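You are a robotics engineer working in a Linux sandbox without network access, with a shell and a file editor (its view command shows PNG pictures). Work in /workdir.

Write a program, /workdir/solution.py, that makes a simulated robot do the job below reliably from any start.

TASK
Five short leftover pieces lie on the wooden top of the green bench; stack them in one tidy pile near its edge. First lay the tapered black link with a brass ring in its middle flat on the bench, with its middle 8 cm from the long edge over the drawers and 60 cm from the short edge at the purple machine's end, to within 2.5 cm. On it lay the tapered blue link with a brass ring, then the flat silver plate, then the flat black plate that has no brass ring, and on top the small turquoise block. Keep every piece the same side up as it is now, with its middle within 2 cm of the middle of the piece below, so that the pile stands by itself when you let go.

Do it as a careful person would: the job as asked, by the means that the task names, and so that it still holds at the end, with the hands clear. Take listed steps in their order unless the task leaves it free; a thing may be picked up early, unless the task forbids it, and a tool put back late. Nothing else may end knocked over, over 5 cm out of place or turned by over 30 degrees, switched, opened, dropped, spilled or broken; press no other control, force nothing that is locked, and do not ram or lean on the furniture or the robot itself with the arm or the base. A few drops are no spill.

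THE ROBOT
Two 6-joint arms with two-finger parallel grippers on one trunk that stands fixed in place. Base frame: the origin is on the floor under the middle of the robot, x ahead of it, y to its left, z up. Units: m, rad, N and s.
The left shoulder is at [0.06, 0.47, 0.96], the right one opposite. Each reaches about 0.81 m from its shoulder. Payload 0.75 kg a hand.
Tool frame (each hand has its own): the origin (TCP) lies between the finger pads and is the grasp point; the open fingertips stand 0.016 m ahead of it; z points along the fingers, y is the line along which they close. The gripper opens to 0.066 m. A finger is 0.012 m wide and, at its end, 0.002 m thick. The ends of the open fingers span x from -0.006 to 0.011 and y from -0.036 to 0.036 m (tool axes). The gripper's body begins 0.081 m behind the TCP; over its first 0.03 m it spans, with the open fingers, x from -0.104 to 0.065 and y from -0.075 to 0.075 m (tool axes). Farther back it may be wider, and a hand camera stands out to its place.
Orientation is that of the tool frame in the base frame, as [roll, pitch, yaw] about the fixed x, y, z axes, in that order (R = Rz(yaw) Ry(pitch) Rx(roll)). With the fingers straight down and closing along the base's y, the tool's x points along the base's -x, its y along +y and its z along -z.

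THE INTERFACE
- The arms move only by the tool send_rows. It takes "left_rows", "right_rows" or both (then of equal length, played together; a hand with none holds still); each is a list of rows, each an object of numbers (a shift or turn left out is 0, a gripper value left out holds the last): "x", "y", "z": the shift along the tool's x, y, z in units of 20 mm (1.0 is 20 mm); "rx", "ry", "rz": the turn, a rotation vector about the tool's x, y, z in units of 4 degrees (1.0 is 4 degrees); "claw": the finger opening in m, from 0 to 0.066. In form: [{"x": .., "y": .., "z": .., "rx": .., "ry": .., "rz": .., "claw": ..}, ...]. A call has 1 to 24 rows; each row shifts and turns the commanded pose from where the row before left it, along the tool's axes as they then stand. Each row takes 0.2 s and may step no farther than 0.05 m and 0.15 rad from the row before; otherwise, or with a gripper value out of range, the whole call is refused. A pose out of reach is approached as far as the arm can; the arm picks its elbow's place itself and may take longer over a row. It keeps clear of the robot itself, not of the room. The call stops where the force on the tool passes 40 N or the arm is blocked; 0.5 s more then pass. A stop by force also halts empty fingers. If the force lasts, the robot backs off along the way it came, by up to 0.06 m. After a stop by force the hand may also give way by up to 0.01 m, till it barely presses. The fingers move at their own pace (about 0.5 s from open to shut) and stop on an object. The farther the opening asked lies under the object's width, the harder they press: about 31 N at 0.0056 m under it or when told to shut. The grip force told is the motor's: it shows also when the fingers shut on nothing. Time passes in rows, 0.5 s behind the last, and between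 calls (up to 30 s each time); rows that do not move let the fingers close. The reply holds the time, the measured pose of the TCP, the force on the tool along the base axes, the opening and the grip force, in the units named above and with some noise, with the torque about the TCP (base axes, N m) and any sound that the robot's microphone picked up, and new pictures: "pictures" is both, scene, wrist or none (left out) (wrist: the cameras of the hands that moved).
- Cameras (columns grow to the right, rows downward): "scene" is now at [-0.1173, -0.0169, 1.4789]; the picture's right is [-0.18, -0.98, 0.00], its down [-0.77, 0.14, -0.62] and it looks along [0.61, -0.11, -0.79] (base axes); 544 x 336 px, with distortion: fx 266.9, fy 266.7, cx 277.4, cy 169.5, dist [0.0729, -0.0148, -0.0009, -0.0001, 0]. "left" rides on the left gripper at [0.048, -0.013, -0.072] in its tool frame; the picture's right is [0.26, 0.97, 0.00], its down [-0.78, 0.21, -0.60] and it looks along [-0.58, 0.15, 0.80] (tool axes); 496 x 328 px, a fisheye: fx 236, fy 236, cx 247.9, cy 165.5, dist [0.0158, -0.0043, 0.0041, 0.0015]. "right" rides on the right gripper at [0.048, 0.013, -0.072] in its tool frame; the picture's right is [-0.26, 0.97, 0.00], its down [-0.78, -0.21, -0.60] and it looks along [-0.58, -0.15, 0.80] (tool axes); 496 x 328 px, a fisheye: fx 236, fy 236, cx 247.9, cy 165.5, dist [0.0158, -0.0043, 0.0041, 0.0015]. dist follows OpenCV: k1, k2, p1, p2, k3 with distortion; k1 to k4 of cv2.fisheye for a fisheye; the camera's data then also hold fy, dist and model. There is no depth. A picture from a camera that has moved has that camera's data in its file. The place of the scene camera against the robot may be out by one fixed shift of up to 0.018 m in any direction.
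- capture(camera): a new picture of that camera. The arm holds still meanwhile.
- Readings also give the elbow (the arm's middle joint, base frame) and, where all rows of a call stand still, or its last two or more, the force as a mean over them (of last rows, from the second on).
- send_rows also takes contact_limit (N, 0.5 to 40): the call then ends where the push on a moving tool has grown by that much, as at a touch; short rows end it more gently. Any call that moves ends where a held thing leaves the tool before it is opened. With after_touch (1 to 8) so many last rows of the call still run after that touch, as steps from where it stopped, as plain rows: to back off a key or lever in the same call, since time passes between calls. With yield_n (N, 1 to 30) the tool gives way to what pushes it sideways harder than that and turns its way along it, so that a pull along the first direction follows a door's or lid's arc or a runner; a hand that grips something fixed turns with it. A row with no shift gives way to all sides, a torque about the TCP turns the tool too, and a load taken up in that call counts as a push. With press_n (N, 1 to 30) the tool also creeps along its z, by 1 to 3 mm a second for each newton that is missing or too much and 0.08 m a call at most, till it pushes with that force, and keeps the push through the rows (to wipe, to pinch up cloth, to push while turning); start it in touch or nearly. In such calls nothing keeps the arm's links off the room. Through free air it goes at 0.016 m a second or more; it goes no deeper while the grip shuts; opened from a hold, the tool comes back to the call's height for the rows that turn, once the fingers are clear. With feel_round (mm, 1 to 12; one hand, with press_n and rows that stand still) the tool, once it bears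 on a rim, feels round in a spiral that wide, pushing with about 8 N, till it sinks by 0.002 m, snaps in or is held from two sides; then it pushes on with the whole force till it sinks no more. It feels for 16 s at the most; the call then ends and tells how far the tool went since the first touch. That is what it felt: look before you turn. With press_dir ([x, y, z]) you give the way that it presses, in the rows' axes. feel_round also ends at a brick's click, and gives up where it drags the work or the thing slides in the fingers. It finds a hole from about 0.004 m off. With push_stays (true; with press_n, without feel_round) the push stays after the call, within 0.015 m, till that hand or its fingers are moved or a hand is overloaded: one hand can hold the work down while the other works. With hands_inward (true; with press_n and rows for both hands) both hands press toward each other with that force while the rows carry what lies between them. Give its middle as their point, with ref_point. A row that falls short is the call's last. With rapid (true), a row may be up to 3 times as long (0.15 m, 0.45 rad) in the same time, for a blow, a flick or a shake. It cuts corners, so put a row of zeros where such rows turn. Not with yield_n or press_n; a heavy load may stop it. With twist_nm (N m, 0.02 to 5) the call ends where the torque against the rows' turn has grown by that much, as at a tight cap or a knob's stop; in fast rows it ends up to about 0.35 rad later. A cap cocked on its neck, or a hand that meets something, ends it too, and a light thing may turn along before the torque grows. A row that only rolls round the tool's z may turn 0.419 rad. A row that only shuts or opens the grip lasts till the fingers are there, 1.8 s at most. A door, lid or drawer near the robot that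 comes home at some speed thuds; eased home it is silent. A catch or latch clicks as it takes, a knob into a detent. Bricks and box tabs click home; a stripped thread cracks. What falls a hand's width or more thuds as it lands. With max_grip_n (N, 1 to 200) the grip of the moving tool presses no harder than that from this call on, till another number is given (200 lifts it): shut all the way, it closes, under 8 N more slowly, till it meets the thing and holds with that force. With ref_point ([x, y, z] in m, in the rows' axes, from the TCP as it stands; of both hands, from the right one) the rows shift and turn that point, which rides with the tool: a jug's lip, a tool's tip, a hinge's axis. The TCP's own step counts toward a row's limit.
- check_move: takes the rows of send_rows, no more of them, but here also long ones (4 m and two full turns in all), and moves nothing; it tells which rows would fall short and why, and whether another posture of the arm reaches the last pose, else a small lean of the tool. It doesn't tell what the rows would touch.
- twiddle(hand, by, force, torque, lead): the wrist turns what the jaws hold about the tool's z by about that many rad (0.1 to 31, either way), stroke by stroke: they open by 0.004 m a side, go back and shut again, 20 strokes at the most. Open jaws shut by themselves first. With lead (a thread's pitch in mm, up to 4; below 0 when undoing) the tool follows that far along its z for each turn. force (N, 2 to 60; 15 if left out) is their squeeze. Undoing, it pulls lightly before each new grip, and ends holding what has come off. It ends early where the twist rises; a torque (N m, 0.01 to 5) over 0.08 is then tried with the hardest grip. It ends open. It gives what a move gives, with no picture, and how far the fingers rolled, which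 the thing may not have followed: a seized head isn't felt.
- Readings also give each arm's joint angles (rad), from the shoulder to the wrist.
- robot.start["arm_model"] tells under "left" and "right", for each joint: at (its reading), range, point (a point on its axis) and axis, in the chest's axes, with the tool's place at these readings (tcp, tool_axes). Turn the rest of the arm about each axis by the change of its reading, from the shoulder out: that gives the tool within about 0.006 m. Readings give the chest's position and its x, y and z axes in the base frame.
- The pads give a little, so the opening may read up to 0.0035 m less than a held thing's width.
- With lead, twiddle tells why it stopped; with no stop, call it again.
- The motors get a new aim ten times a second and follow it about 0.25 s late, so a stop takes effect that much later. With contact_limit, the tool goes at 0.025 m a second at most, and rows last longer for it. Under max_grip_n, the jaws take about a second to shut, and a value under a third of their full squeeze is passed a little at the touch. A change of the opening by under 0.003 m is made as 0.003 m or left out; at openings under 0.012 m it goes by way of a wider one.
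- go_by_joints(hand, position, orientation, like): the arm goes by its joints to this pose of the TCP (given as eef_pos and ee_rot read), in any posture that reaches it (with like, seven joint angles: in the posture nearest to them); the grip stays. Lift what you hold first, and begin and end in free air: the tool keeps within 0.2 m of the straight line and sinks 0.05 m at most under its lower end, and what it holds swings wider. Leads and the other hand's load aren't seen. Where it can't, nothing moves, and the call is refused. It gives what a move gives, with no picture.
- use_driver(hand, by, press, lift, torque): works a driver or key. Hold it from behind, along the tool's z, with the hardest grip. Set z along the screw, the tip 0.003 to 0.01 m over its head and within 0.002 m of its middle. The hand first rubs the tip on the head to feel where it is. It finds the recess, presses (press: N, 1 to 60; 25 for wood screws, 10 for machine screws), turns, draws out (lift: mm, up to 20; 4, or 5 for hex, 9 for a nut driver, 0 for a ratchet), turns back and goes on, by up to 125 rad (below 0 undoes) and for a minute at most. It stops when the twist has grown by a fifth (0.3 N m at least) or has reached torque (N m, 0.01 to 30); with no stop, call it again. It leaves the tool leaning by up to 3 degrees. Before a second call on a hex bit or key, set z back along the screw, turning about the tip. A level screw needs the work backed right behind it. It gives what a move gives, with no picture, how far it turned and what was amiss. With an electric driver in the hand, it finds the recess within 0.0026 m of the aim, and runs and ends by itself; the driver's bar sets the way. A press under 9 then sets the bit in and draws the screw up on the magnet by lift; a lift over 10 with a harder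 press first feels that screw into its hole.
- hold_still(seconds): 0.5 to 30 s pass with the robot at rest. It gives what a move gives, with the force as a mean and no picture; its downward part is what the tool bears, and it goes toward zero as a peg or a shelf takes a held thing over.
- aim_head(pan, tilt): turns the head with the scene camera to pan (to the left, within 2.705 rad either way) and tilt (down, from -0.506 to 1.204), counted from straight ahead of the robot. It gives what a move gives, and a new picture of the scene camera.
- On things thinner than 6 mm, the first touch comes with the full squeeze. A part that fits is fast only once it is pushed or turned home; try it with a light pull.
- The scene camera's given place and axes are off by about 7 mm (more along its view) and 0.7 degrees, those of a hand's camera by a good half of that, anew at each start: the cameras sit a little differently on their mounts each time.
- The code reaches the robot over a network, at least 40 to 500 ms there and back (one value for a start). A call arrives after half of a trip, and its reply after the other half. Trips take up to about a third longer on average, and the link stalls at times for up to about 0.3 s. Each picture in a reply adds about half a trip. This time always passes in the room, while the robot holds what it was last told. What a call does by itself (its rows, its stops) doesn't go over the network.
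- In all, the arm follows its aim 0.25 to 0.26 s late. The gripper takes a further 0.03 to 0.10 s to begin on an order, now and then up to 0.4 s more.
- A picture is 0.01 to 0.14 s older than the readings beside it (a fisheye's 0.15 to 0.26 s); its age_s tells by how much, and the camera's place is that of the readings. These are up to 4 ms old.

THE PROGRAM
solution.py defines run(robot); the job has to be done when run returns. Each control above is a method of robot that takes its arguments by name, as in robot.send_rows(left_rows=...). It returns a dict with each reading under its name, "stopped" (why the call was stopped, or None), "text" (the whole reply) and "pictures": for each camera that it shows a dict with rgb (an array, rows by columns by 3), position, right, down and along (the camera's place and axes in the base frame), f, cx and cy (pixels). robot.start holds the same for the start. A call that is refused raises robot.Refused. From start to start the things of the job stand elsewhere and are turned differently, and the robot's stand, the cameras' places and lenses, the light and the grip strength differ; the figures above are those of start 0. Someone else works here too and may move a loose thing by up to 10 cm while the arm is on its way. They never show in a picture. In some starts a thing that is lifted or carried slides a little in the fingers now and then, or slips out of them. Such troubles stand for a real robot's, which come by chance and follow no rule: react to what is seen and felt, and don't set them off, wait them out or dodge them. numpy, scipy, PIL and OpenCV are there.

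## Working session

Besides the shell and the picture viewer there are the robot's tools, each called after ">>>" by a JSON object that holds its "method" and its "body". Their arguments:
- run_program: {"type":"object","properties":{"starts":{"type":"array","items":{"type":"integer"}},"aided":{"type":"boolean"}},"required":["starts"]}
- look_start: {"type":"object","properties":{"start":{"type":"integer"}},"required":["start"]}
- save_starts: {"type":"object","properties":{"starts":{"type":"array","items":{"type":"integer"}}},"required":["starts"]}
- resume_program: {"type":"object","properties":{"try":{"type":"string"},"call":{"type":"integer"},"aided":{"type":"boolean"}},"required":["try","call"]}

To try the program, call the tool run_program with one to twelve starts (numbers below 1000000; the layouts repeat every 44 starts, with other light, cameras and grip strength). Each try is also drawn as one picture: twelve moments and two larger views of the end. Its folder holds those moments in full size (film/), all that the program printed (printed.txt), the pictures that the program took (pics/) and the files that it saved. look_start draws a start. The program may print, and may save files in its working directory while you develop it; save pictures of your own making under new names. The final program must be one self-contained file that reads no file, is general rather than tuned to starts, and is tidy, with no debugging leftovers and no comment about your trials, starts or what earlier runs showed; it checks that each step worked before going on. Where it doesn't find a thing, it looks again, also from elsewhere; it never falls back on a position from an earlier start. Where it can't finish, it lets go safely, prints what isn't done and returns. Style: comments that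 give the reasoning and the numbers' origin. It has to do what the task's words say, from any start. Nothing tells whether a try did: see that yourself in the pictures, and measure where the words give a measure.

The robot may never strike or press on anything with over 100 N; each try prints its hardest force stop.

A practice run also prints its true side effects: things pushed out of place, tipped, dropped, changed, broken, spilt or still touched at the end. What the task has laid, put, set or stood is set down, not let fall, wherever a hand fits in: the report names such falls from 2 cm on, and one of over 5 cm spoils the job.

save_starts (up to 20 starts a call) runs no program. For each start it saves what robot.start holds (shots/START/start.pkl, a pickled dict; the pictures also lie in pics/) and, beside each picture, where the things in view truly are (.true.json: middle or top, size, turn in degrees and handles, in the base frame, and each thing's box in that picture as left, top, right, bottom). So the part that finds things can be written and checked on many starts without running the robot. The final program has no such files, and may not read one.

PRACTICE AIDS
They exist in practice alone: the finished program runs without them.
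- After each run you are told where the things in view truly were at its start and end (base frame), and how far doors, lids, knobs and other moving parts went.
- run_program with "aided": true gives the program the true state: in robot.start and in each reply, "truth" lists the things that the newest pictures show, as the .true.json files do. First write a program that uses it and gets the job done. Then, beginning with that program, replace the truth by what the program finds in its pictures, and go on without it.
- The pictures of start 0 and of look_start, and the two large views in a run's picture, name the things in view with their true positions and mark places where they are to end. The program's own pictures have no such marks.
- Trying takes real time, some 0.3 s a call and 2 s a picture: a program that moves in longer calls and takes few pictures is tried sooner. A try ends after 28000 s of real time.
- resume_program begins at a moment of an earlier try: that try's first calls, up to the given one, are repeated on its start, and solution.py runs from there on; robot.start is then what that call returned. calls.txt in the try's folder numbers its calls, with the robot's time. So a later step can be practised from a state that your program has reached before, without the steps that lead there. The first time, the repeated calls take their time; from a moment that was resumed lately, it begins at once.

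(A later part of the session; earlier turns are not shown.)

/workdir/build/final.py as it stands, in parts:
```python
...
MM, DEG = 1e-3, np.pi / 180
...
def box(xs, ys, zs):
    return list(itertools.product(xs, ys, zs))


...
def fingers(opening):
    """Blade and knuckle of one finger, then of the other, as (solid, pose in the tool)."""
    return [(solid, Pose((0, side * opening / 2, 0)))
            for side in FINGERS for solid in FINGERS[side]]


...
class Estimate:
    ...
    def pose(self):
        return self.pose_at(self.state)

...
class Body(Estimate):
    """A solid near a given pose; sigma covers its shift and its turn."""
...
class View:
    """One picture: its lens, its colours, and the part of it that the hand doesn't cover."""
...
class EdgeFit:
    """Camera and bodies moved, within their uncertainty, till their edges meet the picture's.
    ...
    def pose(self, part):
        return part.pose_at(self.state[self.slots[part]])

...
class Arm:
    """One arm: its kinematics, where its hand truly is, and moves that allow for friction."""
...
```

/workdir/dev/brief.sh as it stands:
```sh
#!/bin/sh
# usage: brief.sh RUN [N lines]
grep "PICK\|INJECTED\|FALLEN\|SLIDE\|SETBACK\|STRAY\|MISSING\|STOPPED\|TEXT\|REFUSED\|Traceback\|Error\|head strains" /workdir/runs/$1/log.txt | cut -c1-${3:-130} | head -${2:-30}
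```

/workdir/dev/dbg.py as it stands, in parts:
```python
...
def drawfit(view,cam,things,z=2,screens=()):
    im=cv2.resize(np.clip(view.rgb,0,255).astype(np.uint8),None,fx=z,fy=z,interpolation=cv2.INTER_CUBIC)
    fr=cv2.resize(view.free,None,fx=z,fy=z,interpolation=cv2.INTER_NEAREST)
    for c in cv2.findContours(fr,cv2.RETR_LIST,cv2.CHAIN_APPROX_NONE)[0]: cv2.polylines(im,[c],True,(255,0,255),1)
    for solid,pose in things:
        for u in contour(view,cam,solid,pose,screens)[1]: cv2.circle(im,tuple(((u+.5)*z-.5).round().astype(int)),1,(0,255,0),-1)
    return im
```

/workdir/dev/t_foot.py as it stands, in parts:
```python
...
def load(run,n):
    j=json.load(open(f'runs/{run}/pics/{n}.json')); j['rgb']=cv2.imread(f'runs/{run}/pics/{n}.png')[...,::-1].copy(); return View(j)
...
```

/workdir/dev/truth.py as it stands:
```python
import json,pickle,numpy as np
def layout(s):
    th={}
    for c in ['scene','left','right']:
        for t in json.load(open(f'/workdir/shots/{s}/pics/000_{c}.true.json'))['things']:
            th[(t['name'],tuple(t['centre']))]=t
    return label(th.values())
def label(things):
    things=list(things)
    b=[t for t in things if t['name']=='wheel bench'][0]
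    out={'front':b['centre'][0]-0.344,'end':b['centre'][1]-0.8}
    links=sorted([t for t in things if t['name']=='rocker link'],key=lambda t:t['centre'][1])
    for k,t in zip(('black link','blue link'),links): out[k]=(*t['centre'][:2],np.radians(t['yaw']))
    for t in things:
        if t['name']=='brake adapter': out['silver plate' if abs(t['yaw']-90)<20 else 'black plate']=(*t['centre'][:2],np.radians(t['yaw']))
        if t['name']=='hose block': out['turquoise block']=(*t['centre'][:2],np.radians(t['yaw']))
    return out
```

```bash
cd /workdir && for s in 41 33 35 36; do echo "== $s"; dev/brief.sh 024_start$s 40 170; done
```

```text
== 41
  1 TEXT left joints allow a turn about the tool's z of: [4.014, -1.92] None
 12 TEXT right joints allow a turn about the tool's z of: [1.92, -4.014] None
 21 PICK black link right lean 12 skew 0 aside 0 q [0.76 0.83 0.90 0.16 1.26 2.30]
 59 PICK blue link left lean 40 skew 0 aside 0 q [-0.65 0.50 1.61 -0.85 0.75 -1.66]
 97 PICK silver plate right lean 12 skew 0 aside 0 q [0.62 0.77 1.02 -0.11 1.48 -0.96]
142 PICK black plate left lean -45 skew 0 aside 0 q [-0.75 1.03 0.72 0.60 0.94 -1.07]
160 SETBACK in settle the left hand is held up
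167 PICK black plate left lean -45 skew 0 aside 0 q [-0.75 1.01 0.80 0.62 0.90 -1.11]
191 SETBACK in settle the left hand is held up
198 SLIDE[-21.7 -12.5 0.0] black plate left lean 40 skew 0 aside 0 q [-0.74 1.03 0.69 0.47 1.00 2.16]
219 PICK black plate left lean -45 skew 0 aside 0 q [-0.77 0.98 0.83 0.64 0.89 -1.13]
237 SETBACK in settle the left hand is held up
244 PICK black plate left lean 35 skew -20 aside 0 q [-0.68 0.95 0.83 0.18 0.84 2.67]
284 PICK black plate right lean -35 skew 0 aside 0 q [1.18 0.99 0.73 -0.54 1.22 1.28]
325 PICK turquoise block right lean 35 skew 0 aside 0 q [0.57 1.01 0.68 0.61 1.13 1.97]
== 33
  1 TEXT left joints allow a turn about the tool's z of: [3.316, -2.793] None
  7 TEXT right joints allow a turn about the tool's z of: [2.967, -2.967] None
 15 PICK black link left lean 0 skew 0 aside 0 q [-0.62 0.88 0.81 -0.00 1.45 -2.20]
 52 PICK blue link left lean -0 skew 0 aside 0 q [-0.35 0.80 0.96 0.06 1.39 -1.88]
 60 FALLEN blue link  sc 96/36 85/34 78/31 1/8 1/7 1/6 1/8 0/11 tilt [0.0 -0.0] blul[192 802 0] 90 err[23.1 68.6 0.0] -0.3
 60 SETBACK in pick the blue link isn't where it was
 68 PICK blue link left lean 0 skew 0 aside 0 q [-0.49 0.81 0.94 0.06 1.40 -2.03]
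108 PICK silver plate right lean -45 skew 0 aside 0 q [0.44 0.64 1.44 0.94 0.92 -1.68]
114 FALLEN silver plate  sc 18/100 24/100 22/100 22/99 42/96 45/92 39/93 51/74 tilt [-0.0 0.0] silp[101 365 -0] 90 err[-1.6 -0.8 -0.0] 0.1
114 SETBACK in pick the silver plate isn't where it was
121 PICK silver plate right lean -45 skew 0 aside 0 q [0.44 0.64 1.44 0.94 0.92 -1.68]
127 FALLEN silver plate  sc 16/100 18/100 18/99 25/100 37/99 44/96 42/92 41/87 tilt [-0.0 0.0] silp[102 365 -0] 90 err[-1.5 -0.6 -0.0] -0.0
127 SETBACK in pick the silver plate isn't where it was
134 SLIDE[0.0 25.0 0.0] silver plate right lean 12 skew 0 aside 0 q [0.76 0.72 1.08 -0.15 1.19 -2.34]
157 PICK silver plate right lean -45 skew 0 aside 0 q [0.47 0.64 1.44 0.98 0.88 -1.73]
163 FALLEN silver plate  sc 14/98 11/98 27/100 35/100 44/93 43/98 44/98 43/91 tilt [0.0 0.0] silp[108 386 0] 90 err[-2.3 -0.5 0.0] -0.5
163 SETBACK in pick the silver plate isn't where it was
170 SLIDE[0.0 25.0 0.0] silver plate right lean 12 skew 0 aside 0 q [0.66 0.75 1.02 0.22 1.23 2.10]
193 PICK silver plate right lean -45 skew 0 aside 0 q [0.50 0.67 1.39 1.00 0.82 -1.70]
199 FALLEN silver plate  sc 25/100 24/100 28/100 30/100 51/94 52/90 47/91 48/84 tilt [0.0 0.0] silp[113 410 -0] 89 err[-2.0 -0.9 -0.0] 0.3
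199 SETBACK in pick the silver plate isn't where it was
207 PICK silver plate right lean 40 skew 0 aside 0 q [0.52 0.67 1.33 0.85 0.85 1.58]
248 PICK black plate left lean 12 skew 0 aside 0 q [-0.12 0.41 1.60 0.03 1.35 -0.09]
282 PICK turquoise block left lean -45 skew 0 aside 4 q [-0.23 1.19 0.44 -0.73 1.40 1.48]
== 35
  1 TEXT left joints allow a turn about the tool's z of: [3.84, -2.094] None
  7 TEXT right joints allow a turn about the tool's z of: [1.92, -4.014] None
 16 PICK black link left lean -45 skew 0 aside 0 q [-0.65 1.09 0.63 -0.73 1.02 1.19]
 21 SETBACK in pick the black link is out of this grip's reach
 28 SLIDE[0.0 25.0 0.0] black link right lean 40 skew 0 aside 0 q [0.97 1.01 0.69 -0.65 1.13 -1.92]
 51 PICK black link right lean 30 skew 0 aside 7 q [0.71 1.10 0.51 0.38 1.21 2.19]
 91 PICK blue link left lean 12 skew 0 aside 0 q [-0.58 0.80 0.95 -0.20 1.31 -2.04]
127 PICK silver plate left lean 22 skew 0 aside 0 q [-1.00 0.85 0.91 -0.24 1.07 -2.47]
168 PICK black plate left lean 12 skew 0 aside 0 q [-0.07 0.37 1.65 -0.02 1.33 -0.04]
204 PICK turquoise block left lean 40 skew 0 aside 4 q [-0.37 1.09 0.56 -0.69 1.28 -1.78]
223 STOPPED stopped in row 3 (left hand): the force on the tool passed its limit at 40 N (the readings are from after the stop); the commanded pose is now the measured on
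224 TEXT stops so far: 1, the hardest at 40 N None
225 STOPPED stopped in row 3 (left hand): the force on the tool passed its limit at 40 N (the readings are from after the stop); the commanded pose is now the measured on
226 TEXT stops so far: 2, the hardest at 40 N None
== 36
  1 TEXT left joints allow a turn about the tool's z of: [3.84, -2.094] None
  7 TEXT right joints allow a turn about the tool's z of: [1.92, -4.014] None
 16 PICK black link left lean 22 skew 0 aside 0 q [-0.93 0.92 0.79 -0.25 1.14 -2.42]
 59 PICK blue link left lean 22 skew 0 aside 0 q [-0.57 0.90 0.81 -0.36 1.25 -2.06]
101 PICK silver plate right lean 30 skew 0 aside 4 q [0.47 0.63 1.34 0.56 1.00 1.76]
125 STOPPED stopped in row 2 (right hand): the force on the tool passed its limit at 40 N (the readings are from after the stop); the commanded pose is now the measured o
126 TEXT stops so far: 1, the hardest at 40 N None
143 PICK black plate left lean 0 skew 0 aside 0 q [-0.45 0.81 0.94 -0.03 1.41 -0.45]
182 PICK turquoise block left lean -45 skew 20 aside 0 q [-0.51 1.12 0.55 -0.64 0.94 0.96]
```

```bash
cd /workdir && export PYTHONPATH=$PYTHONPATH:dev && cat > dev/layouts.py <<'E'
import re,glob,pickle,json
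from truth import *
# layouts from the truth lines of the runs (start), as the shots may not show all things
import numpy as np
for n in range(44):
    try:
        L=layout(n); print(n,'f%.2f e%.2f'%(L['front'],L['end']),' '.join('%s(%.3f,%.3f)'%(k[:3]+k.split()[1][0],v[0]-L['front'],v[1]-L['end']) for k,v in L.items() if ' ' in k), '' if len(L)==7 else 'INCOMPLETE')
    except Exception as e: print(n,'ERR',e)
E
python dev/layouts.py
```

```text
0 f0.35 e-0.60 blal(0.173,0.571) blul(0.181,0.830) silp(0.078,0.403) blap(0.149,1.000) turb(0.203,0.683) 
1 f0.30 e-0.60 blal(0.013,0.503) blul(0.040,0.785) silp(0.183,0.350) blap(0.260,0.888) turb(0.305,0.716) 
2 f0.30 e-0.55 blal(0.119,0.656) blul(0.157,0.855) silp(0.170,0.375) blap(0.174,0.947) turb(0.251,0.664) 
3 f0.25 e-0.55 blal(0.126,0.561) blul(0.162,0.744) silp(0.029,0.325) blap(0.128,0.924) turb(0.271,0.612) 
4 f0.30 e-0.55 blal(0.167,0.515) blul(0.084,0.736) silp(0.168,0.409) blap(0.253,0.743) turb(0.211,0.646) 
5 f0.35 e-0.50 blal(0.134,0.540) blul(0.063,0.725) silp(0.186,0.365) blap(0.181,0.795) turb(0.199,0.666) 
6 f0.35 e-0.50 blal(0.028,0.515) blul(0.129,0.762) silp(0.160,0.378) blap(0.058,0.785) turb(0.268,0.591) 
7 f0.25 e-0.75 blal(0.108,0.599) blul(0.053,0.796) silp(0.160,0.476) blap(0.221,0.921) turb(0.209,0.619) 
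8 f0.30 e-0.55 blal(0.097,0.581) blul(0.189,0.631) silp(0.162,0.406) blap(0.052,0.865) turb(0.295,0.738) 
9 f0.25 e-0.65 blal(0.107,0.582) blul(0.222,0.805) silp(0.184,0.375) blap(0.224,0.717) turb(0.324,0.538) 
10 f0.30 e-0.50 blal(0.085,0.630) blul(0.178,0.836) silp(0.089,0.414) blap(0.128,0.964) turb(0.278,0.617) 
11 f0.25 e-0.65 blal(0.050,0.509) blul(0.085,0.793) silp(0.119,0.472) blap(0.205,0.756) turb(0.296,0.565) 
12 f0.35 e-0.55 blal(0.149,0.703) blul(0.079,0.775) silp(0.130,0.444) blap(0.204,0.892) turb(0.146,0.814) 
13 f0.25 e-0.65 blal(0.201,0.580) blul(0.136,0.779) silp(0.114,0.334) blap(0.226,0.885) turb(0.278,0.538) 
14 f0.30 e-0.55 blal(0.034,0.586) blul(0.047,0.710) silp(0.179,0.243) blap(0.190,0.856) turb(0.259,0.731) 
15 f0.25 e-0.55 blal(0.050,0.467) blul(0.032,0.764) silp(0.101,0.316) blap(0.251,0.791) turb(0.322,0.646) 
16 f0.30 e-0.60 blal(0.181,0.591) blul(0.060,0.750) silp(0.115,0.485) blap(0.131,0.902) turb(0.284,0.798) 
17 f0.25 e-0.75 blal(0.090,0.535) blul(0.151,0.842) silp(0.174,0.527) blap(0.040,0.902) turb(0.290,0.607) 
18 f0.25 e-0.75 blal(0.185,0.494) blul(0.193,0.735) silp(0.063,0.475) blap(0.070,0.895) turb(0.252,0.654) 
19 f0.30 e-0.50 blal(0.186,0.547) blul(0.075,0.736) silp(0.034,0.357) blap(0.218,0.758) turb(0.358,0.634) 
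20 f0.30 e-0.50 blal(0.094,0.545) blul(0.079,0.761) silp(0.120,0.315) blap(0.161,0.958) turb(0.187,0.708) 
21 f0.35 e-0.55 blal(0.033,0.569) blul(0.105,0.780) silp(0.062,0.444) blap(0.174,0.939) turb(0.197,0.798) 
22 f0.40 e-0.50 blal(0.037,0.555) blul(0.071,0.722) silp(0.019,0.386) blap(0.132,0.936) turb(0.173,0.648) 
23 f0.30 e-0.70 blal(0.137,0.665) blul(0.034,0.730) silp(0.022,0.380) blap(0.148,0.946) turb(0.203,0.736) 
24 f0.35 e-0.50 blal(0.130,0.587) blul(0.090,0.792) silp(0.066,0.394) blap(0.106,0.957) turb(0.211,0.590) 
25 f0.35 e-0.60 blal(0.043,0.563) blul(0.131,0.749) silp(0.141,0.478) blap(0.150,0.855) turb(0.272,0.768) 
26 f0.25 e-0.55 blal(0.166,0.562) blul(0.193,0.816) silp(0.120,0.267) blap(0.149,0.942) turb(0.363,0.610) 
27 f0.35 e-0.50 blal(0.076,0.563) blul(0.183,0.681) silp(0.175,0.260) blap(0.121,0.825) turb(0.239,0.692) 
28 f0.40 e-0.60 blal(0.090,0.533) blul(0.026,0.754) silp(0.131,0.359) blap(0.169,0.899) turb(0.161,0.666) 
29 f0.25 e-0.75 blal(0.105,0.618) blul(0.075,0.825) silp(0.082,0.354) blap(0.161,0.978) turb(0.288,0.615) 
30 f0.25 e-0.65 blal(0.203,0.592) blul(0.099,0.724) silp(0.166,0.444) blap(0.268,0.878) turb(0.200,0.706) 
31 f0.35 e-0.55 blal(0.112,0.515) blul(0.119,0.725) silp(0.166,0.398) blap(0.142,0.866) turb(0.231,0.653) 
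32 f0.25 e-0.55 blal(0.097,0.548) blul(0.213,0.612) silp(0.185,0.431) blap(0.196,0.932) turb(0.363,0.711) 
33 f0.35 e-0.50 blal(0.134,0.653) blul(0.194,0.802) silp(0.103,0.366) blap(0.058,0.927) turb(0.280,0.705) 
34 f0.30 e-0.60 blal(0.075,0.560) blul(0.058,0.776) silp(0.188,0.241) blap(0.236,0.927) turb(0.305,0.523) 
35 f0.30 e-0.55 blal(0.203,0.527) blul(0.173,0.699) silp(0.041,0.494) blap(0.090,0.989) turb(0.292,0.679) 
36 f0.30 e-0.50 blal(0.079,0.468) blul(0.205,0.595) silp(0.165,0.349) blap(0.217,0.737) turb(0.302,0.546) 
37 f0.25 e-0.55 blal(0.052,0.601) blul(0.192,0.760) silp(0.092,0.325) blap(0.237,0.879) turb(0.357,0.673) 
38 f0.30 e-0.60 blal(0.178,0.542) blul(0.121,0.758) silp(0.086,0.458) blap(0.194,0.805) turb(0.311,0.635) 
39 f0.35 e-0.65 blal(0.158,0.547) blul(0.067,0.789) silp(0.172,0.321) blap(0.143,0.831) turb(0.289,0.515) 
40 f0.35 e-0.50 blal(0.220,0.589) blul(0.014,0.791) silp(0.061,0.394) blap(0.169,0.837) turb(0.150,0.710) 
41 f0.30 e-0.70 blal(0.145,0.635) blul(0.087,0.795) silp(0.166,0.492) blap(0.294,0.781) turb(0.226,0.659) 
42 f0.35 e-0.55 blal(0.174,0.457) blul(0.086,0.759) silp(0.063,0.328) blap(0.111,0.848) turb(0.213,0.627) 
43 f0.35 e-0.50 blal(0.029,0.479) blul(0.196,0.691) silp(0.132,0.313) blap(0.037,0.738) turb(0.220,0.588) 
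```

```bash
cd /workdir && awk '$1>=142 && $1<=240' runs/024_start41/log.txt | cut -c1-260 | grep -v "head strain" | head -70; echo; awk '$1>=214 && $1<=232' runs/024_start35/log.txt | cut -c1-230; echo; awk '$1>=116 && $1<=132' runs/024_start36/log.txt | cut -c1-230
```

```text
142 SURVEY blal[82 603 -0] 89 err[-0.3 -0.5 -0.0] 0.5 | blul[81 600 16] 89^ err[-3.0 -0.7 0.0] 0.2 | silp[83 598 32] 89^ err[-1.5 0.0 0.1] 0.3 | blap[294 781 -0] 0 err[0.1 0.2 -0.0] 0.1 | turb[224 659 -0] 89 err[-1.7 -0.4 -0.0] -0.9  clutter 1
142 PICK black plate left lean -45 skew 0 aside 0 q [-0.75 1.03 0.72 0.60 0.94 -1.07]
143   grip 60 -> 60.3 hand [-87.3 1414.6 230.4]
148 look l hand[212 779 109] moved[5.9 -2.0 12.9][0.0 -0.9 -0.3] strain[10] sc[81/100 3/1] su[100 77]  :: blap[291 782 -0] -0 err[-2.6 0.6 -0.0] -0.3
149   settle n1 first [0 -2 1] miss [0.3 -1.6 1.4] lag [0 1 -2 8]
150 look l hand[258 780 44] moved[-0.2 -0.3 0.5][0.2 0.1 -0.0] strain[0] sc[95/100 69/26] su[100 100]  :: blap[291 782 -0] -0 err[-2.8 0.9 -0.0] -0.4
152   settle n2 first [-1 -1 -1] miss [-0.1 -0.2 -0.9] lag [0 -0 -1 8]
154 look l hand[279 778 25] moved[-0.0 -0.1 -0.0][0.0 0.0 0.0] strain[0] sc[86/100] su[97 100]  :: blap[291 782 -0] -0 err[-2.9 1.1 -0.0] -0.4
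160 SETBACK in settle the left hand is held up
161   grip 60 -> 59.8 hand [280.7 777.6 24.7]
167 SURVEY blal[82 603 -0] 89 err[-0.5 -0.4 -0.0] 0.5 | blul[81 600 16] 89^ err[-3.1 -0.6 0.0] 0.2 | silp[83 598 32] 89^ err[-1.7 0.1 0.1] 0.2 | blap[292 782 -0] -0 err[-2.1 0.7 -0.0] -0.2 | turb[224 659 -0] 89 err[-1.9 -0.5 -0.0] -0.9  clutter 1
167 PICK black plate left lean -45 skew 0 aside 0 q [-0.75 1.01 0.80 0.62 0.90 -1.11]
168   grip 60 -> 60.3 hand [-84.1 1416.2 238.0]
173 look l hand[202 783 97] moved[0.2 0.4 0.6][0.0 -0.0 0.0] strain[0] sc[96/100 94/87] su[100 96 95]  :: blap[292 782 -0] -0 err[-2.1 0.8 -0.0] -0.4 | turb[224 658 -0] 90 err[-2.2 -1.3 -0.0] 0.1
176   settle n3 first [-0 1 -4] miss [0.2 -0.5 1.7] lag [-5 8 -5 1]
177 look l hand[258 781 45] moved[0.0 -0.2 -0.1][0.0 0.0 -0.0] strain[0] sc[96/100 73/22] su[100 100]  :: blap[292 782 -0] -0 err[-2.3 1.3 -0.0] -0.4
183   settle n6 first [0 2 0] miss [0.9 -1.8 0.5] lag [-3 3 -3 -0]
185 look l hand[280 778 25] moved[0.0 0.0 -0.2][0.0 0.0 0.0] strain[0] sc[87/100] su[99 100]  :: blap[291 782 -0] -0 err[-2.6 1.4 -0.0] -0.2
191 SETBACK in settle the left hand is held up
192   grip 60 -> 60.5 hand [280.4 778.4 25.1]
198 SURVEY blal[81 603 -0] 89 err[-0.6 -0.3 -0.0] 0.5 | blul[81 600 16] 89^ err[-3.3 -0.5 0.0] 0.2 | silp[83 598 32] 89^ err[-1.8 0.2 0.1] 0.0 | blap[292 782 -0] -0 err[-1.8 0.8 -0.0] -0.1 | turb[224 658 -0] 90 err[-2.2 -0.9 -0.0] -0.1  clutter 1
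198 SLIDE[-21.7 -12.5 0.0] black plate left lean 40 skew 0 aside 0 q [-0.74 1.03 0.69 0.47 1.00 2.16]
199   grip 16 -> 16.3 hand [-82.6 1417.6 242.9]
204 look l hand[207 776 97] moved[-8.0 -5.6 -6.1][-0.6 1.3 -0.1] strain[2] sc[83/100 58/100] su[92 0]  :: blap[293 782 -0] -0 err[-1.2 1.1 -0.0] -0.4
205   settle n1 first [0 2 -0] miss [0.3 1.8 -0.5] lag [0 -3 -1 -4]
206 look l hand[264 783 44] moved[-0.3 -0.4 -2.6][0.6 -0.2 -0.3] strain[1] sc[81/79] su[85 0]  :: blap[293 782 -0] -0 err[-1.1 1.2 -0.0] -0.4
207   settle n1 first [0 -1 0] miss [0.0 -1.4 0.4] lag [0 2 -3 -4]
210   touch miss [-1.0 -1.6 -2.9] F [-16.8, 15.9, -0.2]
213 look l hand[221 772 73] moved[-0.1 -0.1 0.1][0.1 -0.0 -0.0] strain[0] sc[80/93 35/99] su[78 0]  :: blap[277 773 -0] -2 err[-1.4 1.8 -0.0] -0.9
219 SURVEY blal[81 603 -0] 89 err[-0.6 -0.2 -0.0] 0.5 | blul[81 601 16] 89^ err[-3.2 -0.4 0.0] 0.2 | silp[83 598 32] 89^ err[-1.8 0.3 0.1] -0.1 | blap[277 772 0] -1 err[-0.8 0.6 0.0] -0.5 | turb[224 658 -0] 90 err[-2.1 -0.6 -0.0] -0.3  clutter 1
219 PICK black plate left lean -45 skew 0 aside 0 q [-0.77 0.98 0.83 0.64 0.89 -1.13]
220   grip 60 -> 60.1 hand [-77.8 1412.4 232.9]
225 look l hand[197 779 106] moved[7.5 5.6 9.2][-0.1 -0.9 0.4] strain[3] sc[88/100 92/72] su[100 100 80]  :: blap[276 772 -0] -1 err[-1.9 1.0 -0.0] -0.4 | turb[224 658 -0] 90 err[-1.9 -1.4 -0.0] 0.0
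226   settle n1 first [0 2 -0] miss [0.0 1.7 -0.4] lag [0 6 -4 5]
227 look l hand[243 774 41] moved[0.7 -0.1 -0.7][-0.0 -0.1 -0.0] strain[0] sc[96/100 80/77] su[100 100]  :: blap[276 772 0] -2 err[-2.4 1.2 0.0] -0.6
229   settle n2 first [-1 0 -1] miss [0.0 -0.4 -0.7] lag [0 -1 -2 5]
231 look l hand[263 767 25] moved[-0.1 -0.1 -0.2][-0.0 0.0 0.0] strain[0] sc[87/100 64/30] su[99 90]  :: blap[275 772 0] -1 err[-2.6 1.4 0.0] -0.4
237 SETBACK in settle the left hand is held up
238   grip 60 -> 60.5 hand [263.8 767.7 24.9]

214 look l hand[286 713 54] moved[0.2 -0.1 0.0][0.0 -0.0 -0.0] strain[0] sc[64/67 96/100] su[100 81 30]  :: blap[82 597 42] 89^ err[-2.4 -1.0 0.1] 0.1 | turb[290 680 -0] 90 err[-1.6 0.8 -0.0] 0.5
215   settle n1 first [0 1 1] miss [0.5 0.8 0.7] lag [-2 -4 -1 -7]
217 look l hand[286 685 19] moved[0.2 -0.0 0.2][0.0 -0.0 -0.0] strain[0] sc[84/100] su[86 0]  :: turb[290 680 -0] 90 err[-1.9 0.9 -0.0] 0.4
218   settle n1 first [-0 -0 -0] miss [-0.3 -0.2 -0.0] lag [-3 -4 -1 -4]
219   grip 0 -> 29.0 hand [285.5 684.2 20.3]
220 PUT skew 0
221   load su [81] state [0.6 -0.2 -0.1] [0.5 0.4 0.4] open 29.0  LOAD[286.2 679.1 31.8] tilt[-0.5 -0.7] err[-1.9 1.2 -0.2] 0.4
221 look l hand[286 684 52] moved[0.0 -0.1 -0.1][0.1 0.0 -0.0] strain[0] sc[78/58] su[100 35]  LOAD[286.2 679.1 31.7] tilt[-0.4 -0.7] err[-1.9 1.1 -0.3] 0.4 :: blap[81 597 42] 89^ err[-2.6 -0.7 0.1] -0.0
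222   settle n1 first [0 1 -2] miss [0.4 0.5 -2.1] lag [-3 9 -9 -4]
223 STOPPED stopped in row 3 (left hand): the force on the tool passed its limit at 40 N (the readings are from after the stop); the commanded pose is now the measured one
224 TEXT stops so far: 1, the hardest at 40 N None
225 STOPPED stopped in row 3 (left hand): the force on the tool passed its limit at 40 N (the readings are from after the stop); the commanded pose is now the measured one
226 TEXT stops so far: 2, the hardest at 40 N None
227   carried to [138 656 52] 89
228   load su [81] state [0.6 -0.1 -0.1] [0.2 0.6 0.2] open 29.0  LOAD[139.6 656.6 83.0] tilt[-0.5 0.1] err[-1.4 -1.3 1.0] 0.1
228 look l hand[139 662 102] moved[-1.2 0.2 -1.2][0.2 0.0 -0.4] strain[1] sc[95/100] su[96 70]  LOAD[138.4 656.9 81.8] tilt[-0.3 0.1] err[-2.6 -1.0 -0.2] -0.3 :: blap[82 597 42] 89^ err[-2.3 -0.7 0.2] -0.3
229   settle n1 first [0 1 -0] miss [0.2 0.6 -0.1] lag [-3 9 -9 -4]
231   load su [76] state [0.6 -0.1 -0.1] [0.2 0.4 0.2] open 29.0  LOAD[81.4 596.8 83.6] tilt[-0.0 -0.4] err[-1.6 -1.2 0.6] -0.4

116   grip 0 -> 39.8 hand [159.7 344.8 19.9]
117 PUT skew 0
118   load su [100] state [1.1 0.1 -1.0] [-0.0 0.4 0.4] open 39.8  LOAD[159.7 351.5 29.8] tilt[0.1 0.2] err[-2.3 0.5 -0.2] -0.3
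118 look r hand[160 346 48] moved[0.3 -0.1 -0.1][-0.1 -0.0 0.0] strain[0] sc[] su[60]  LOAD[160.0 351.4 29.7] tilt[0.0 0.1] err[-2.0 0.4 -0.3] -0.3 :: 
119   settle n1 first [-1 0 -0] miss [-0.8 0.1 -0.4] lag [-6 1 -4 2]
120   carried to [135 534 32] 90
121   load su [100] state [1.0 0.0 -1.0] [0.1 1.0 0.6] open 39.8  LOAD[132.6 536.7 59.8] tilt[0.4 0.5] err[-3.3 0.7 -0.2] -0.0 TILT1
121 look r hand[135 531 77] moved[2.3 -0.4 -1.7][-0.4 -0.8 0.2] strain[2] sc[92/97 83/97 91/87] su[79 93 60]  LOAD[135.1 536.2 58.0] tilt[-0.0 -0.3] err[-0.9 0.2 -2.0] 0.2 TILT1 :: blul[83 594 16] 90^ err[0.9 0.1 -0.3] 0.4 | turb[
122   settle n1 first [0 1 2] miss [0.0 1.1 2.2] lag [-9 12 -8 2]
124   load su [100] state [1.1 0.0 -0.9] [0.1 0.6 0.6] open 39.8  LOAD[82.8 594.2 57.7] tilt[-0.5 -0.0] err[-0.2 1.2 -1.3] 0.5 TILT1
125 STOPPED stopped in row 2 (right hand): the force on the tool passed its limit at 40 N (the readings are from after the stop); the commanded pose is now the measured one
126 TEXT stops so far: 1, the hardest at 40 N None
129   settle n4 first [-2 -1 -2] miss [0.2 -0.5 -0.4] lag [-5 -12 3 -4]
132   touch miss [1.5 0.1 -1.3] F [10.9, 15.8, 13.8]
```

```bash
cd /workdir && export PYTHONPATH=$PYTHONPATH:dev && python dev/snap.py 024_start41:150 024_start41:154 024_start33:114 024_start33:199 && python - <<'E'
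import pickle,numpy as np
np.set_printoptions(precision=3,suppress=True,linewidth=200)
S=pickle.load(open('/workdir/runs/024_start41/log.pkl','rb'))[0]
for s in S:
    if 149<=s['call']<=161: print(s['call'],'z%.1f'%(s['z']*1e3),'cmd',s['path'][-1],'after-cmd',(s['after']-s['path'][-1])*1e3,s['F'])
E
```

```text
024_start41:150 ['black plate'] [-0.1 -0.3  0.9  0.2  0.1 -0. ]
024_start41:154 ['black plate'] [ 0.  -0.1  0.3  0.   0.  -0. ]
024_start33:114 [] [-0.1 -6.2  3.3 -0.7  0.2 -1.8]
024_start33:199 [] [-0.1 -1.9  0.7 -0.8 -1.5  0.7]
149 z43.8 cmd [-0.787  0.899  0.887  0.636  0.915 -1.151] after-cmd [-1.041  2.785 17.824 -1.421 -8.006 -1.019] [-2.8, 1.4, 3.0]
150 z44.4 cmd [-0.769  0.944  0.848  0.622  0.904 -1.132] after-cmd [-3.19   4.155 17.045 -1.404 -1.393 -3.844] [-16.9, 16.6, -0.5]
151 z29.4 cmd [-0.769  0.944  0.846  0.629  0.91  -1.13 ] after-cmd [-1.466  6.337 14.746 -8.482 -5.285 -3.395] [-14.7, 15.3, 0.0]
152 z29.4 cmd [-0.751  0.997  0.792  0.618  0.897 -1.112] after-cmd [-10.308  -7.936  14.091  -1.068   5.607  -3.137] [-18.2, 14.1, 5.3]
153 z25.3 cmd [-0.751  0.997  0.792  0.618  0.897 -1.112] after-cmd [-10.194  -6.264  11.299  -1.626   6.457  -2.197] [-17.9, 13.7, 5.0]
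154 z25.2 cmd [-0.746  1.005  0.819  0.625  0.891 -1.119] after-cmd [-15.373 -15.225  -9.938  -1.644   2.472   0.512] [-8.6, 3.5, 13.5]
155 z25.0 cmd [-0.744  1.008  0.819  0.619  0.891 -1.113] after-cmd [-16.327 -18.832  -8.746   1.968   0.394  -0.996] [-20.2, 12.1, 12.2]
156 z25.0 cmd [-0.744  1.008  0.819  0.617  0.9   -1.117] after-cmd [-16.748 -18.517  -9.241   4.661  -6.095  -8.022] [-8.8, 4.3, 14.1]
157 z24.9 cmd [-0.744  1.008  0.819  0.615  0.9   -1.114] after-cmd [-17.454 -19.018  -6.286  12.857  -7.827 -17.465] [5.1, -11.5, 17.5]
158 z24.8 cmd [-0.744  1.008  0.795  0.608  0.901 -1.103] after-cmd [-17.22   -8.738  -5.543   4.081   7.026  -6.361] [-23.2, 14.8, 10.2]
159 z25.0 cmd [-0.744  1.008  0.819  0.621  0.892 -1.111] after-cmd [-17.057 -13.039 -17.555   2.661   3.957 -10.939] [4.5, -11.6, 17.3]
160 z24.8 cmd [-0.744  1.008  0.819  0.621  0.892 -1.111] after-cmd [-16.219 -15.116 -13.601   1.257  -0.983  -8.764] [3.3, -8.9, 17.1]
161 z24.7 cmd [-0.834  0.751  0.998  0.641  0.943 -1.167] after-cmd [ 4.213 50.647 -2.197 -6.308 -5.006  6.564] [16.7, -15.7, -2.6]
```

View /workdir/pics/a.png

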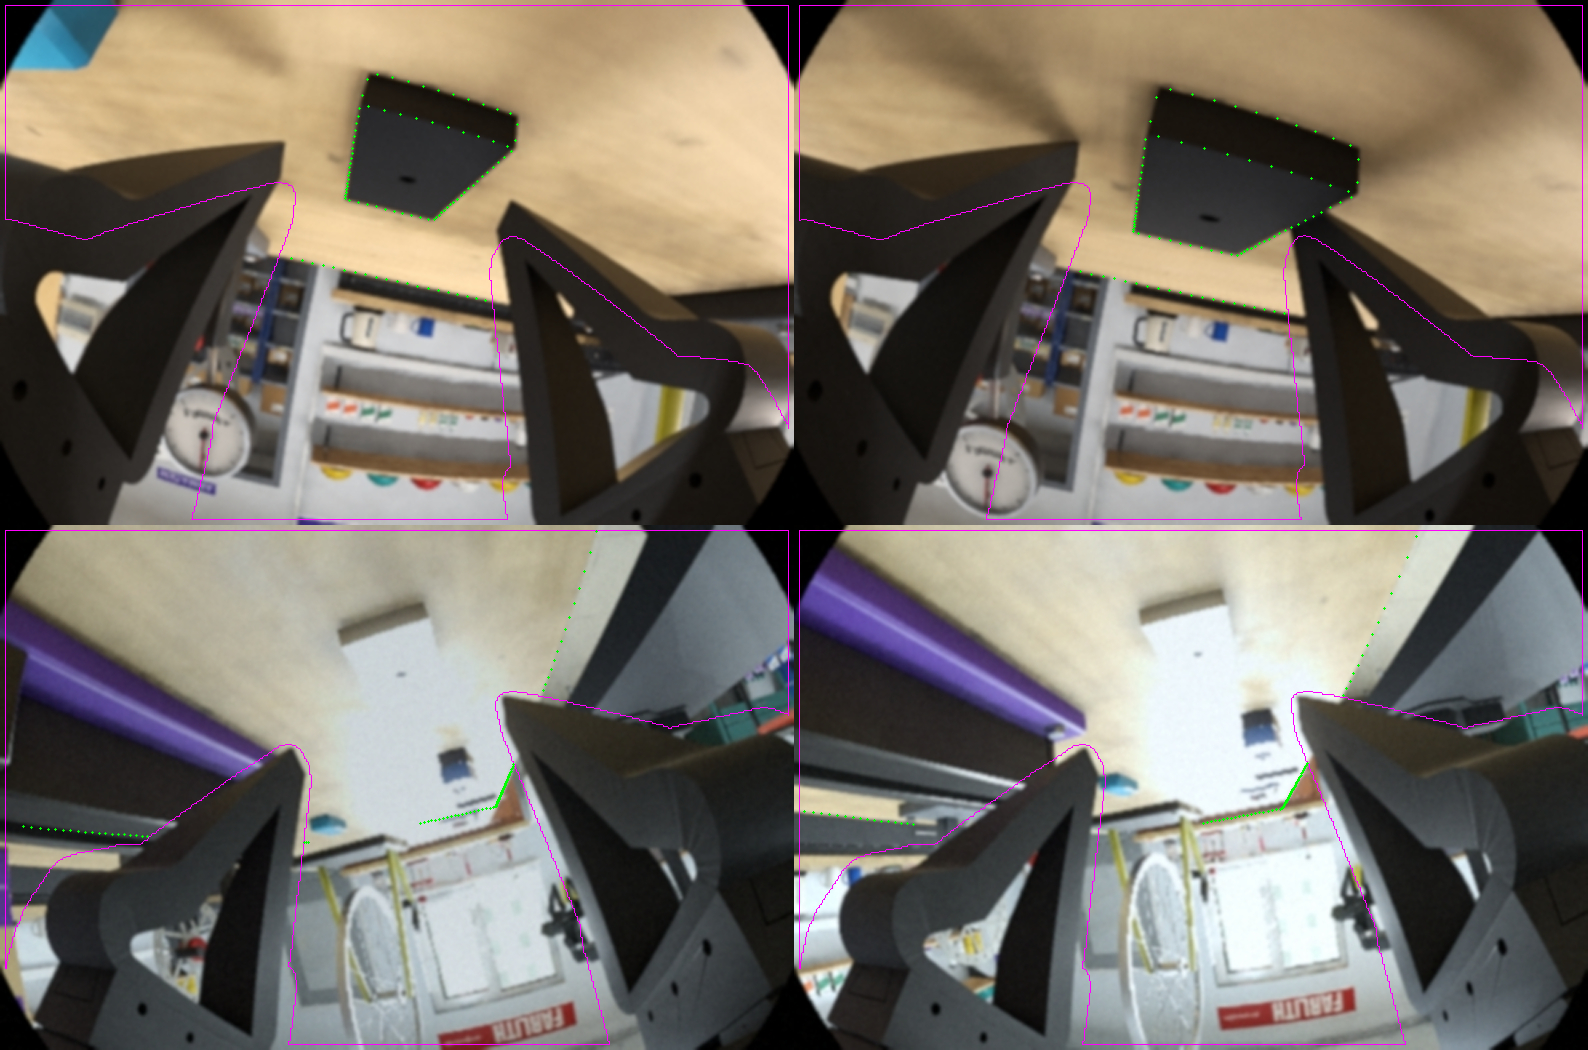

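```bash
cd /workdir && export PYTHONPATH=$PYTHONPATH:dev && grep -h mount runs/024_start*/log.txt; echo; grep -H "mount" runs/01[3-9]_*/log.txt | awk '{print $1,$2,$3,$4,$5,$6,$7}' | grep "0.0 0.0 0.0" ; grep -h "mount" runs/01[3-9]_*/log.txt | wc -l; for d in runs/020_* runs/021_*; do echo -n "$(basename $d):$(grep -n aim_head $d/calls.txt | head -1 | cut -d' ' -f1 | cut -d: -f2) "; done; ls runs/024_start41/pics | head -20
```

```text
  6 mount left [-6.6 3.7 3.0]
 12 mount right [0.4 -0.1 -4.1]
  6 mount left [-6.4 1.0 -0.2]
 13 mount right [-10.2 3.5 3.9]
  6 mount left [-7.8 -0.5 6.2]
 13 mount right [-4.2 1.0 0.4]
 11 mount left [0.0 0.0 0.0]
 18 mount right [-1.3 1.7 -5.5]

128
020_start20:13 020_start21:14 020_start22:14 020_start23:14 020_start24:15 020_start25:14 020_start26:14 020_start27:14 020_start28:19 020_start29:15 020_start30:15 020_start31:14 021_start32:14 021_start33:13 021_start34:14 021_start35:14 021_start36:14 021_start37:14 021_start38:13 021_start39:14 021_start40:13 021_start41:19 021_start42:14 021_start43:14 000_left.json
000_left.png
000_right.json
000_right.png
000_scene.json
000_scene.png
009_left.json
009_left.png
012_left.json
012_left.png
014_left.json
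014_left.png
023_right.json
023_right.png
024_scene.json
024_scene.png
025_scene.json
025_scene.png
026_scene.json
026_scene.png
```

```bash
cd /workdir && export PYTHONPATH=$PYTHONPATH:dev && cat > dev/t_cal.py <<'E'
import pickle,glob,json; from dbg import *
np.set_printoptions(precision=1,suppress=True,linewidth=200)
class Fake:
    def __init__(s,n): s.start=pickle.load(open(f'/workdir/shots/{n}/start.pkl','rb'))
def load(f):
    j=json.load(open(f)); j['rgb']=cv2.imread(f[:-4]+'png')[...,::-1].copy(); return View(j)
if __name__=='__main__':
    run,side=sys.argv[1:3]; arm=Arm(Fake(0),side); ims=[]
    fs=sorted(f for f in glob.glob(f'/workdir/runs/{run}/pics/*{side}.json') if 'true' not in f); print(fs[:5])
    for f,o in zip(fs[int(sys.argv[3]):],(66,50,40)):
        v=load(f); parts=fingers(o*MM); blades=[Body(*p) for p in parts[::2]]
        camera=Body(None,arm.mount,[5*MM]*3+[.3*DEG]*3)
        fits=[EdgeFit(v,camera,blades,(15,10,6,4,3,2,2),{camera:np.r_[s,0,0,0]},parts[1::2]) for s in [(0,0,0)]+box(*[(-4*MM,4*MM)]*3)]
        for fit in fits: print(o,'%.1f'%fit.merit,fit.state[:3]*1e3,np.array(list(fit.support.values()))*100)
        fit=max(fits,key=lambda f:f.merit)
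        ims.append(drawfit(v,fit.pose(camera),parts[::2],1.6,parts[1::2]))
    ims.append(ims[0]*0)
    cv2.imwrite('pics/a.png',np.vstack([np.hstack(ims[i:i+2]) for i in (0,2)])[...,::-1])
E
python dev/t_cal.py 024_start41 left 0
```

```text
['/workdir/runs/024_start41/pics/000_left.json', '/workdir/runs/024_start41/pics/009_left.json', '/workdir/runs/024_start41/pics/012_left.json', '/workdir/runs/024_start41/pics/014_left.json', '/workdir/runs/024_start41/pics/082_left.json']
66 14.4 [-1.2  2.4  5.7] [31.9 21.3]
66 16.8 [ -2.1  -5.  -18.7] [77.8  9.5]
66 16.2 [ -2.1  -5.  -18.5] [77.8  9.5]
66 47.8 [-9.2  1.7 -0.7] [87.  64.4]
66 23.8 [-1.9  4.9  4. ] [31.9 37. ]
66 21.3 [ 3.9 -5.3  2.9] [59.6 12.8]
66 24.5 [ 2.6 -4.4  5.6] [61.7 17. ]
66 22.9 [2.7 6.9 4. ] [ 8.5 57.4]
66 17.2 [ 0.3  5.4 11.9] [19.1 47.8]
50 6.0 [ 1.1 -1.4 -3.4] [13.  10.9]
50 28.8 [-8.9 -5.7 -0.9] [89.1 14. ]
50 12.7 [-6.3 -5.   8.5] [40.4 15.2]
50 9.3 [-4.6  4.5 -0.5] [21.7 20. ]
50 7.4 [-4.4  5.3  1.4] [15.2 13.3]
50 4.8 [ 1.6 -1.7  2.3] [17.   8.5]
50 5.2 [ 3.7 -5.1  4. ] [25.5  8.5]
50 2.8 [ 4.9  3.5 -2.8] [8.7 8.7]
50 6.3 [4.2 2.5 5.3] [ 8.5 17. ]
40 5.5 [ 2.1 -1.3 -2.3] [15.2 19.6]
40 26.5 [-8.1 -3.4 -3.8] [91.1 17.1]
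40 14.2 [-5.3 -3.9  5.3] [39.1 20.5]
40 16.5 [-6.2  7.9  0.6] [17.8 34.1]
40 9.3 [-4.1  5.6  8. ] [19.1 23.4]
40 3.9 [ 3.2 -5.7  3.1] [14.9 12.2]
40 3.6 [ 2.6 -6.2  8.5] [19.1  9.8]
40 4.9 [ 5.7  3.5 -0.9] [ 8.5 14.9]
40 7.0 [ 7.2  4.1 -1.9] [10.6 14.9]
```

```bash
cd /workdir && export PYTHONPATH=$PYTHONPATH:dev && python dev/t_cal.py 024_start41 left 1
```

```text
['/workdir/runs/024_start41/pics/000_left.json', '/workdir/runs/024_start41/pics/009_left.json', '/workdir/runs/024_start41/pics/012_left.json', '/workdir/runs/024_start41/pics/014_left.json', '/workdir/runs/024_start41/pics/082_left.json']
66 16.3 [-2.2  0.2 15.2] [55.3  6.5]
66 17.5 [ -2.3  -4.8 -18.4] [80.   9.5]
66 16.4 [ -2.2  -5.  -18.9] [80.   7.1]
66 47.0 [-9.1  1.8 -0.9] [89.1 66.7]
66 18.4 [-2.7  4.2  8.7] [25.5 31.9]
66 19.5 [ 4.  -5.4  3.7] [57.4 12.8]
66 21.3 [ 2.8 -4.3  5.7] [57.4 10.6]
66 21.0 [1.8 6.6 5.2] [10.6 55.3]
66 19.1 [2.2 6.2 8.4] [27.7 44.7]
50 18.2 [-3.4  3.6 12.1] [29.8 31.9]
50 15.1 [ -1.9  -3.7 -19.5] [77.3 14.6]
50 14.3 [ 0.2 -3.3 -7.1] [39.1 13.3]
50 42.5 [-9.   1.9 -1.1] [88.9 70.5]
50 19.7 [-2.9  3.9 10.2] [23.4 34. ]
50 20.6 [ 4.4 -4.8  2. ] [57.4 14.9]
50 19.1 [ 4.2 -4.5  1.9] [57.4  8.5]
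50 22.0 [0.9 5.3 8.7] [12.8 57.4]
50 21.9 [1.6 5.6 6.9] [17.  53.2]
40 15.9 [-1.9  2.6  8.2] [29.8 23.4]
40 12.4 [ -1.3  -3.8 -21.6] [79.5 15.8]
40 15.0 [-5.9 -5.9 -3.6] [42.2  7.9]
40 40.0 [-8.9  1.9 -1.3] [86.7 81.4]
40 16.6 [-1.7  2.6  7.3] [29.8 25.5]
40 13.4 [ 5.1 -3.7 -0.3] [57.4  6.8]
40 15.3 [ 4.9 -3.8  0.1] [57.4  6.8]
40 24.2 [ 0.2  4.5 10.3] [17.  57.4]
40 25.3 [4.4 5.3 1.5] [17.  61.7]
```

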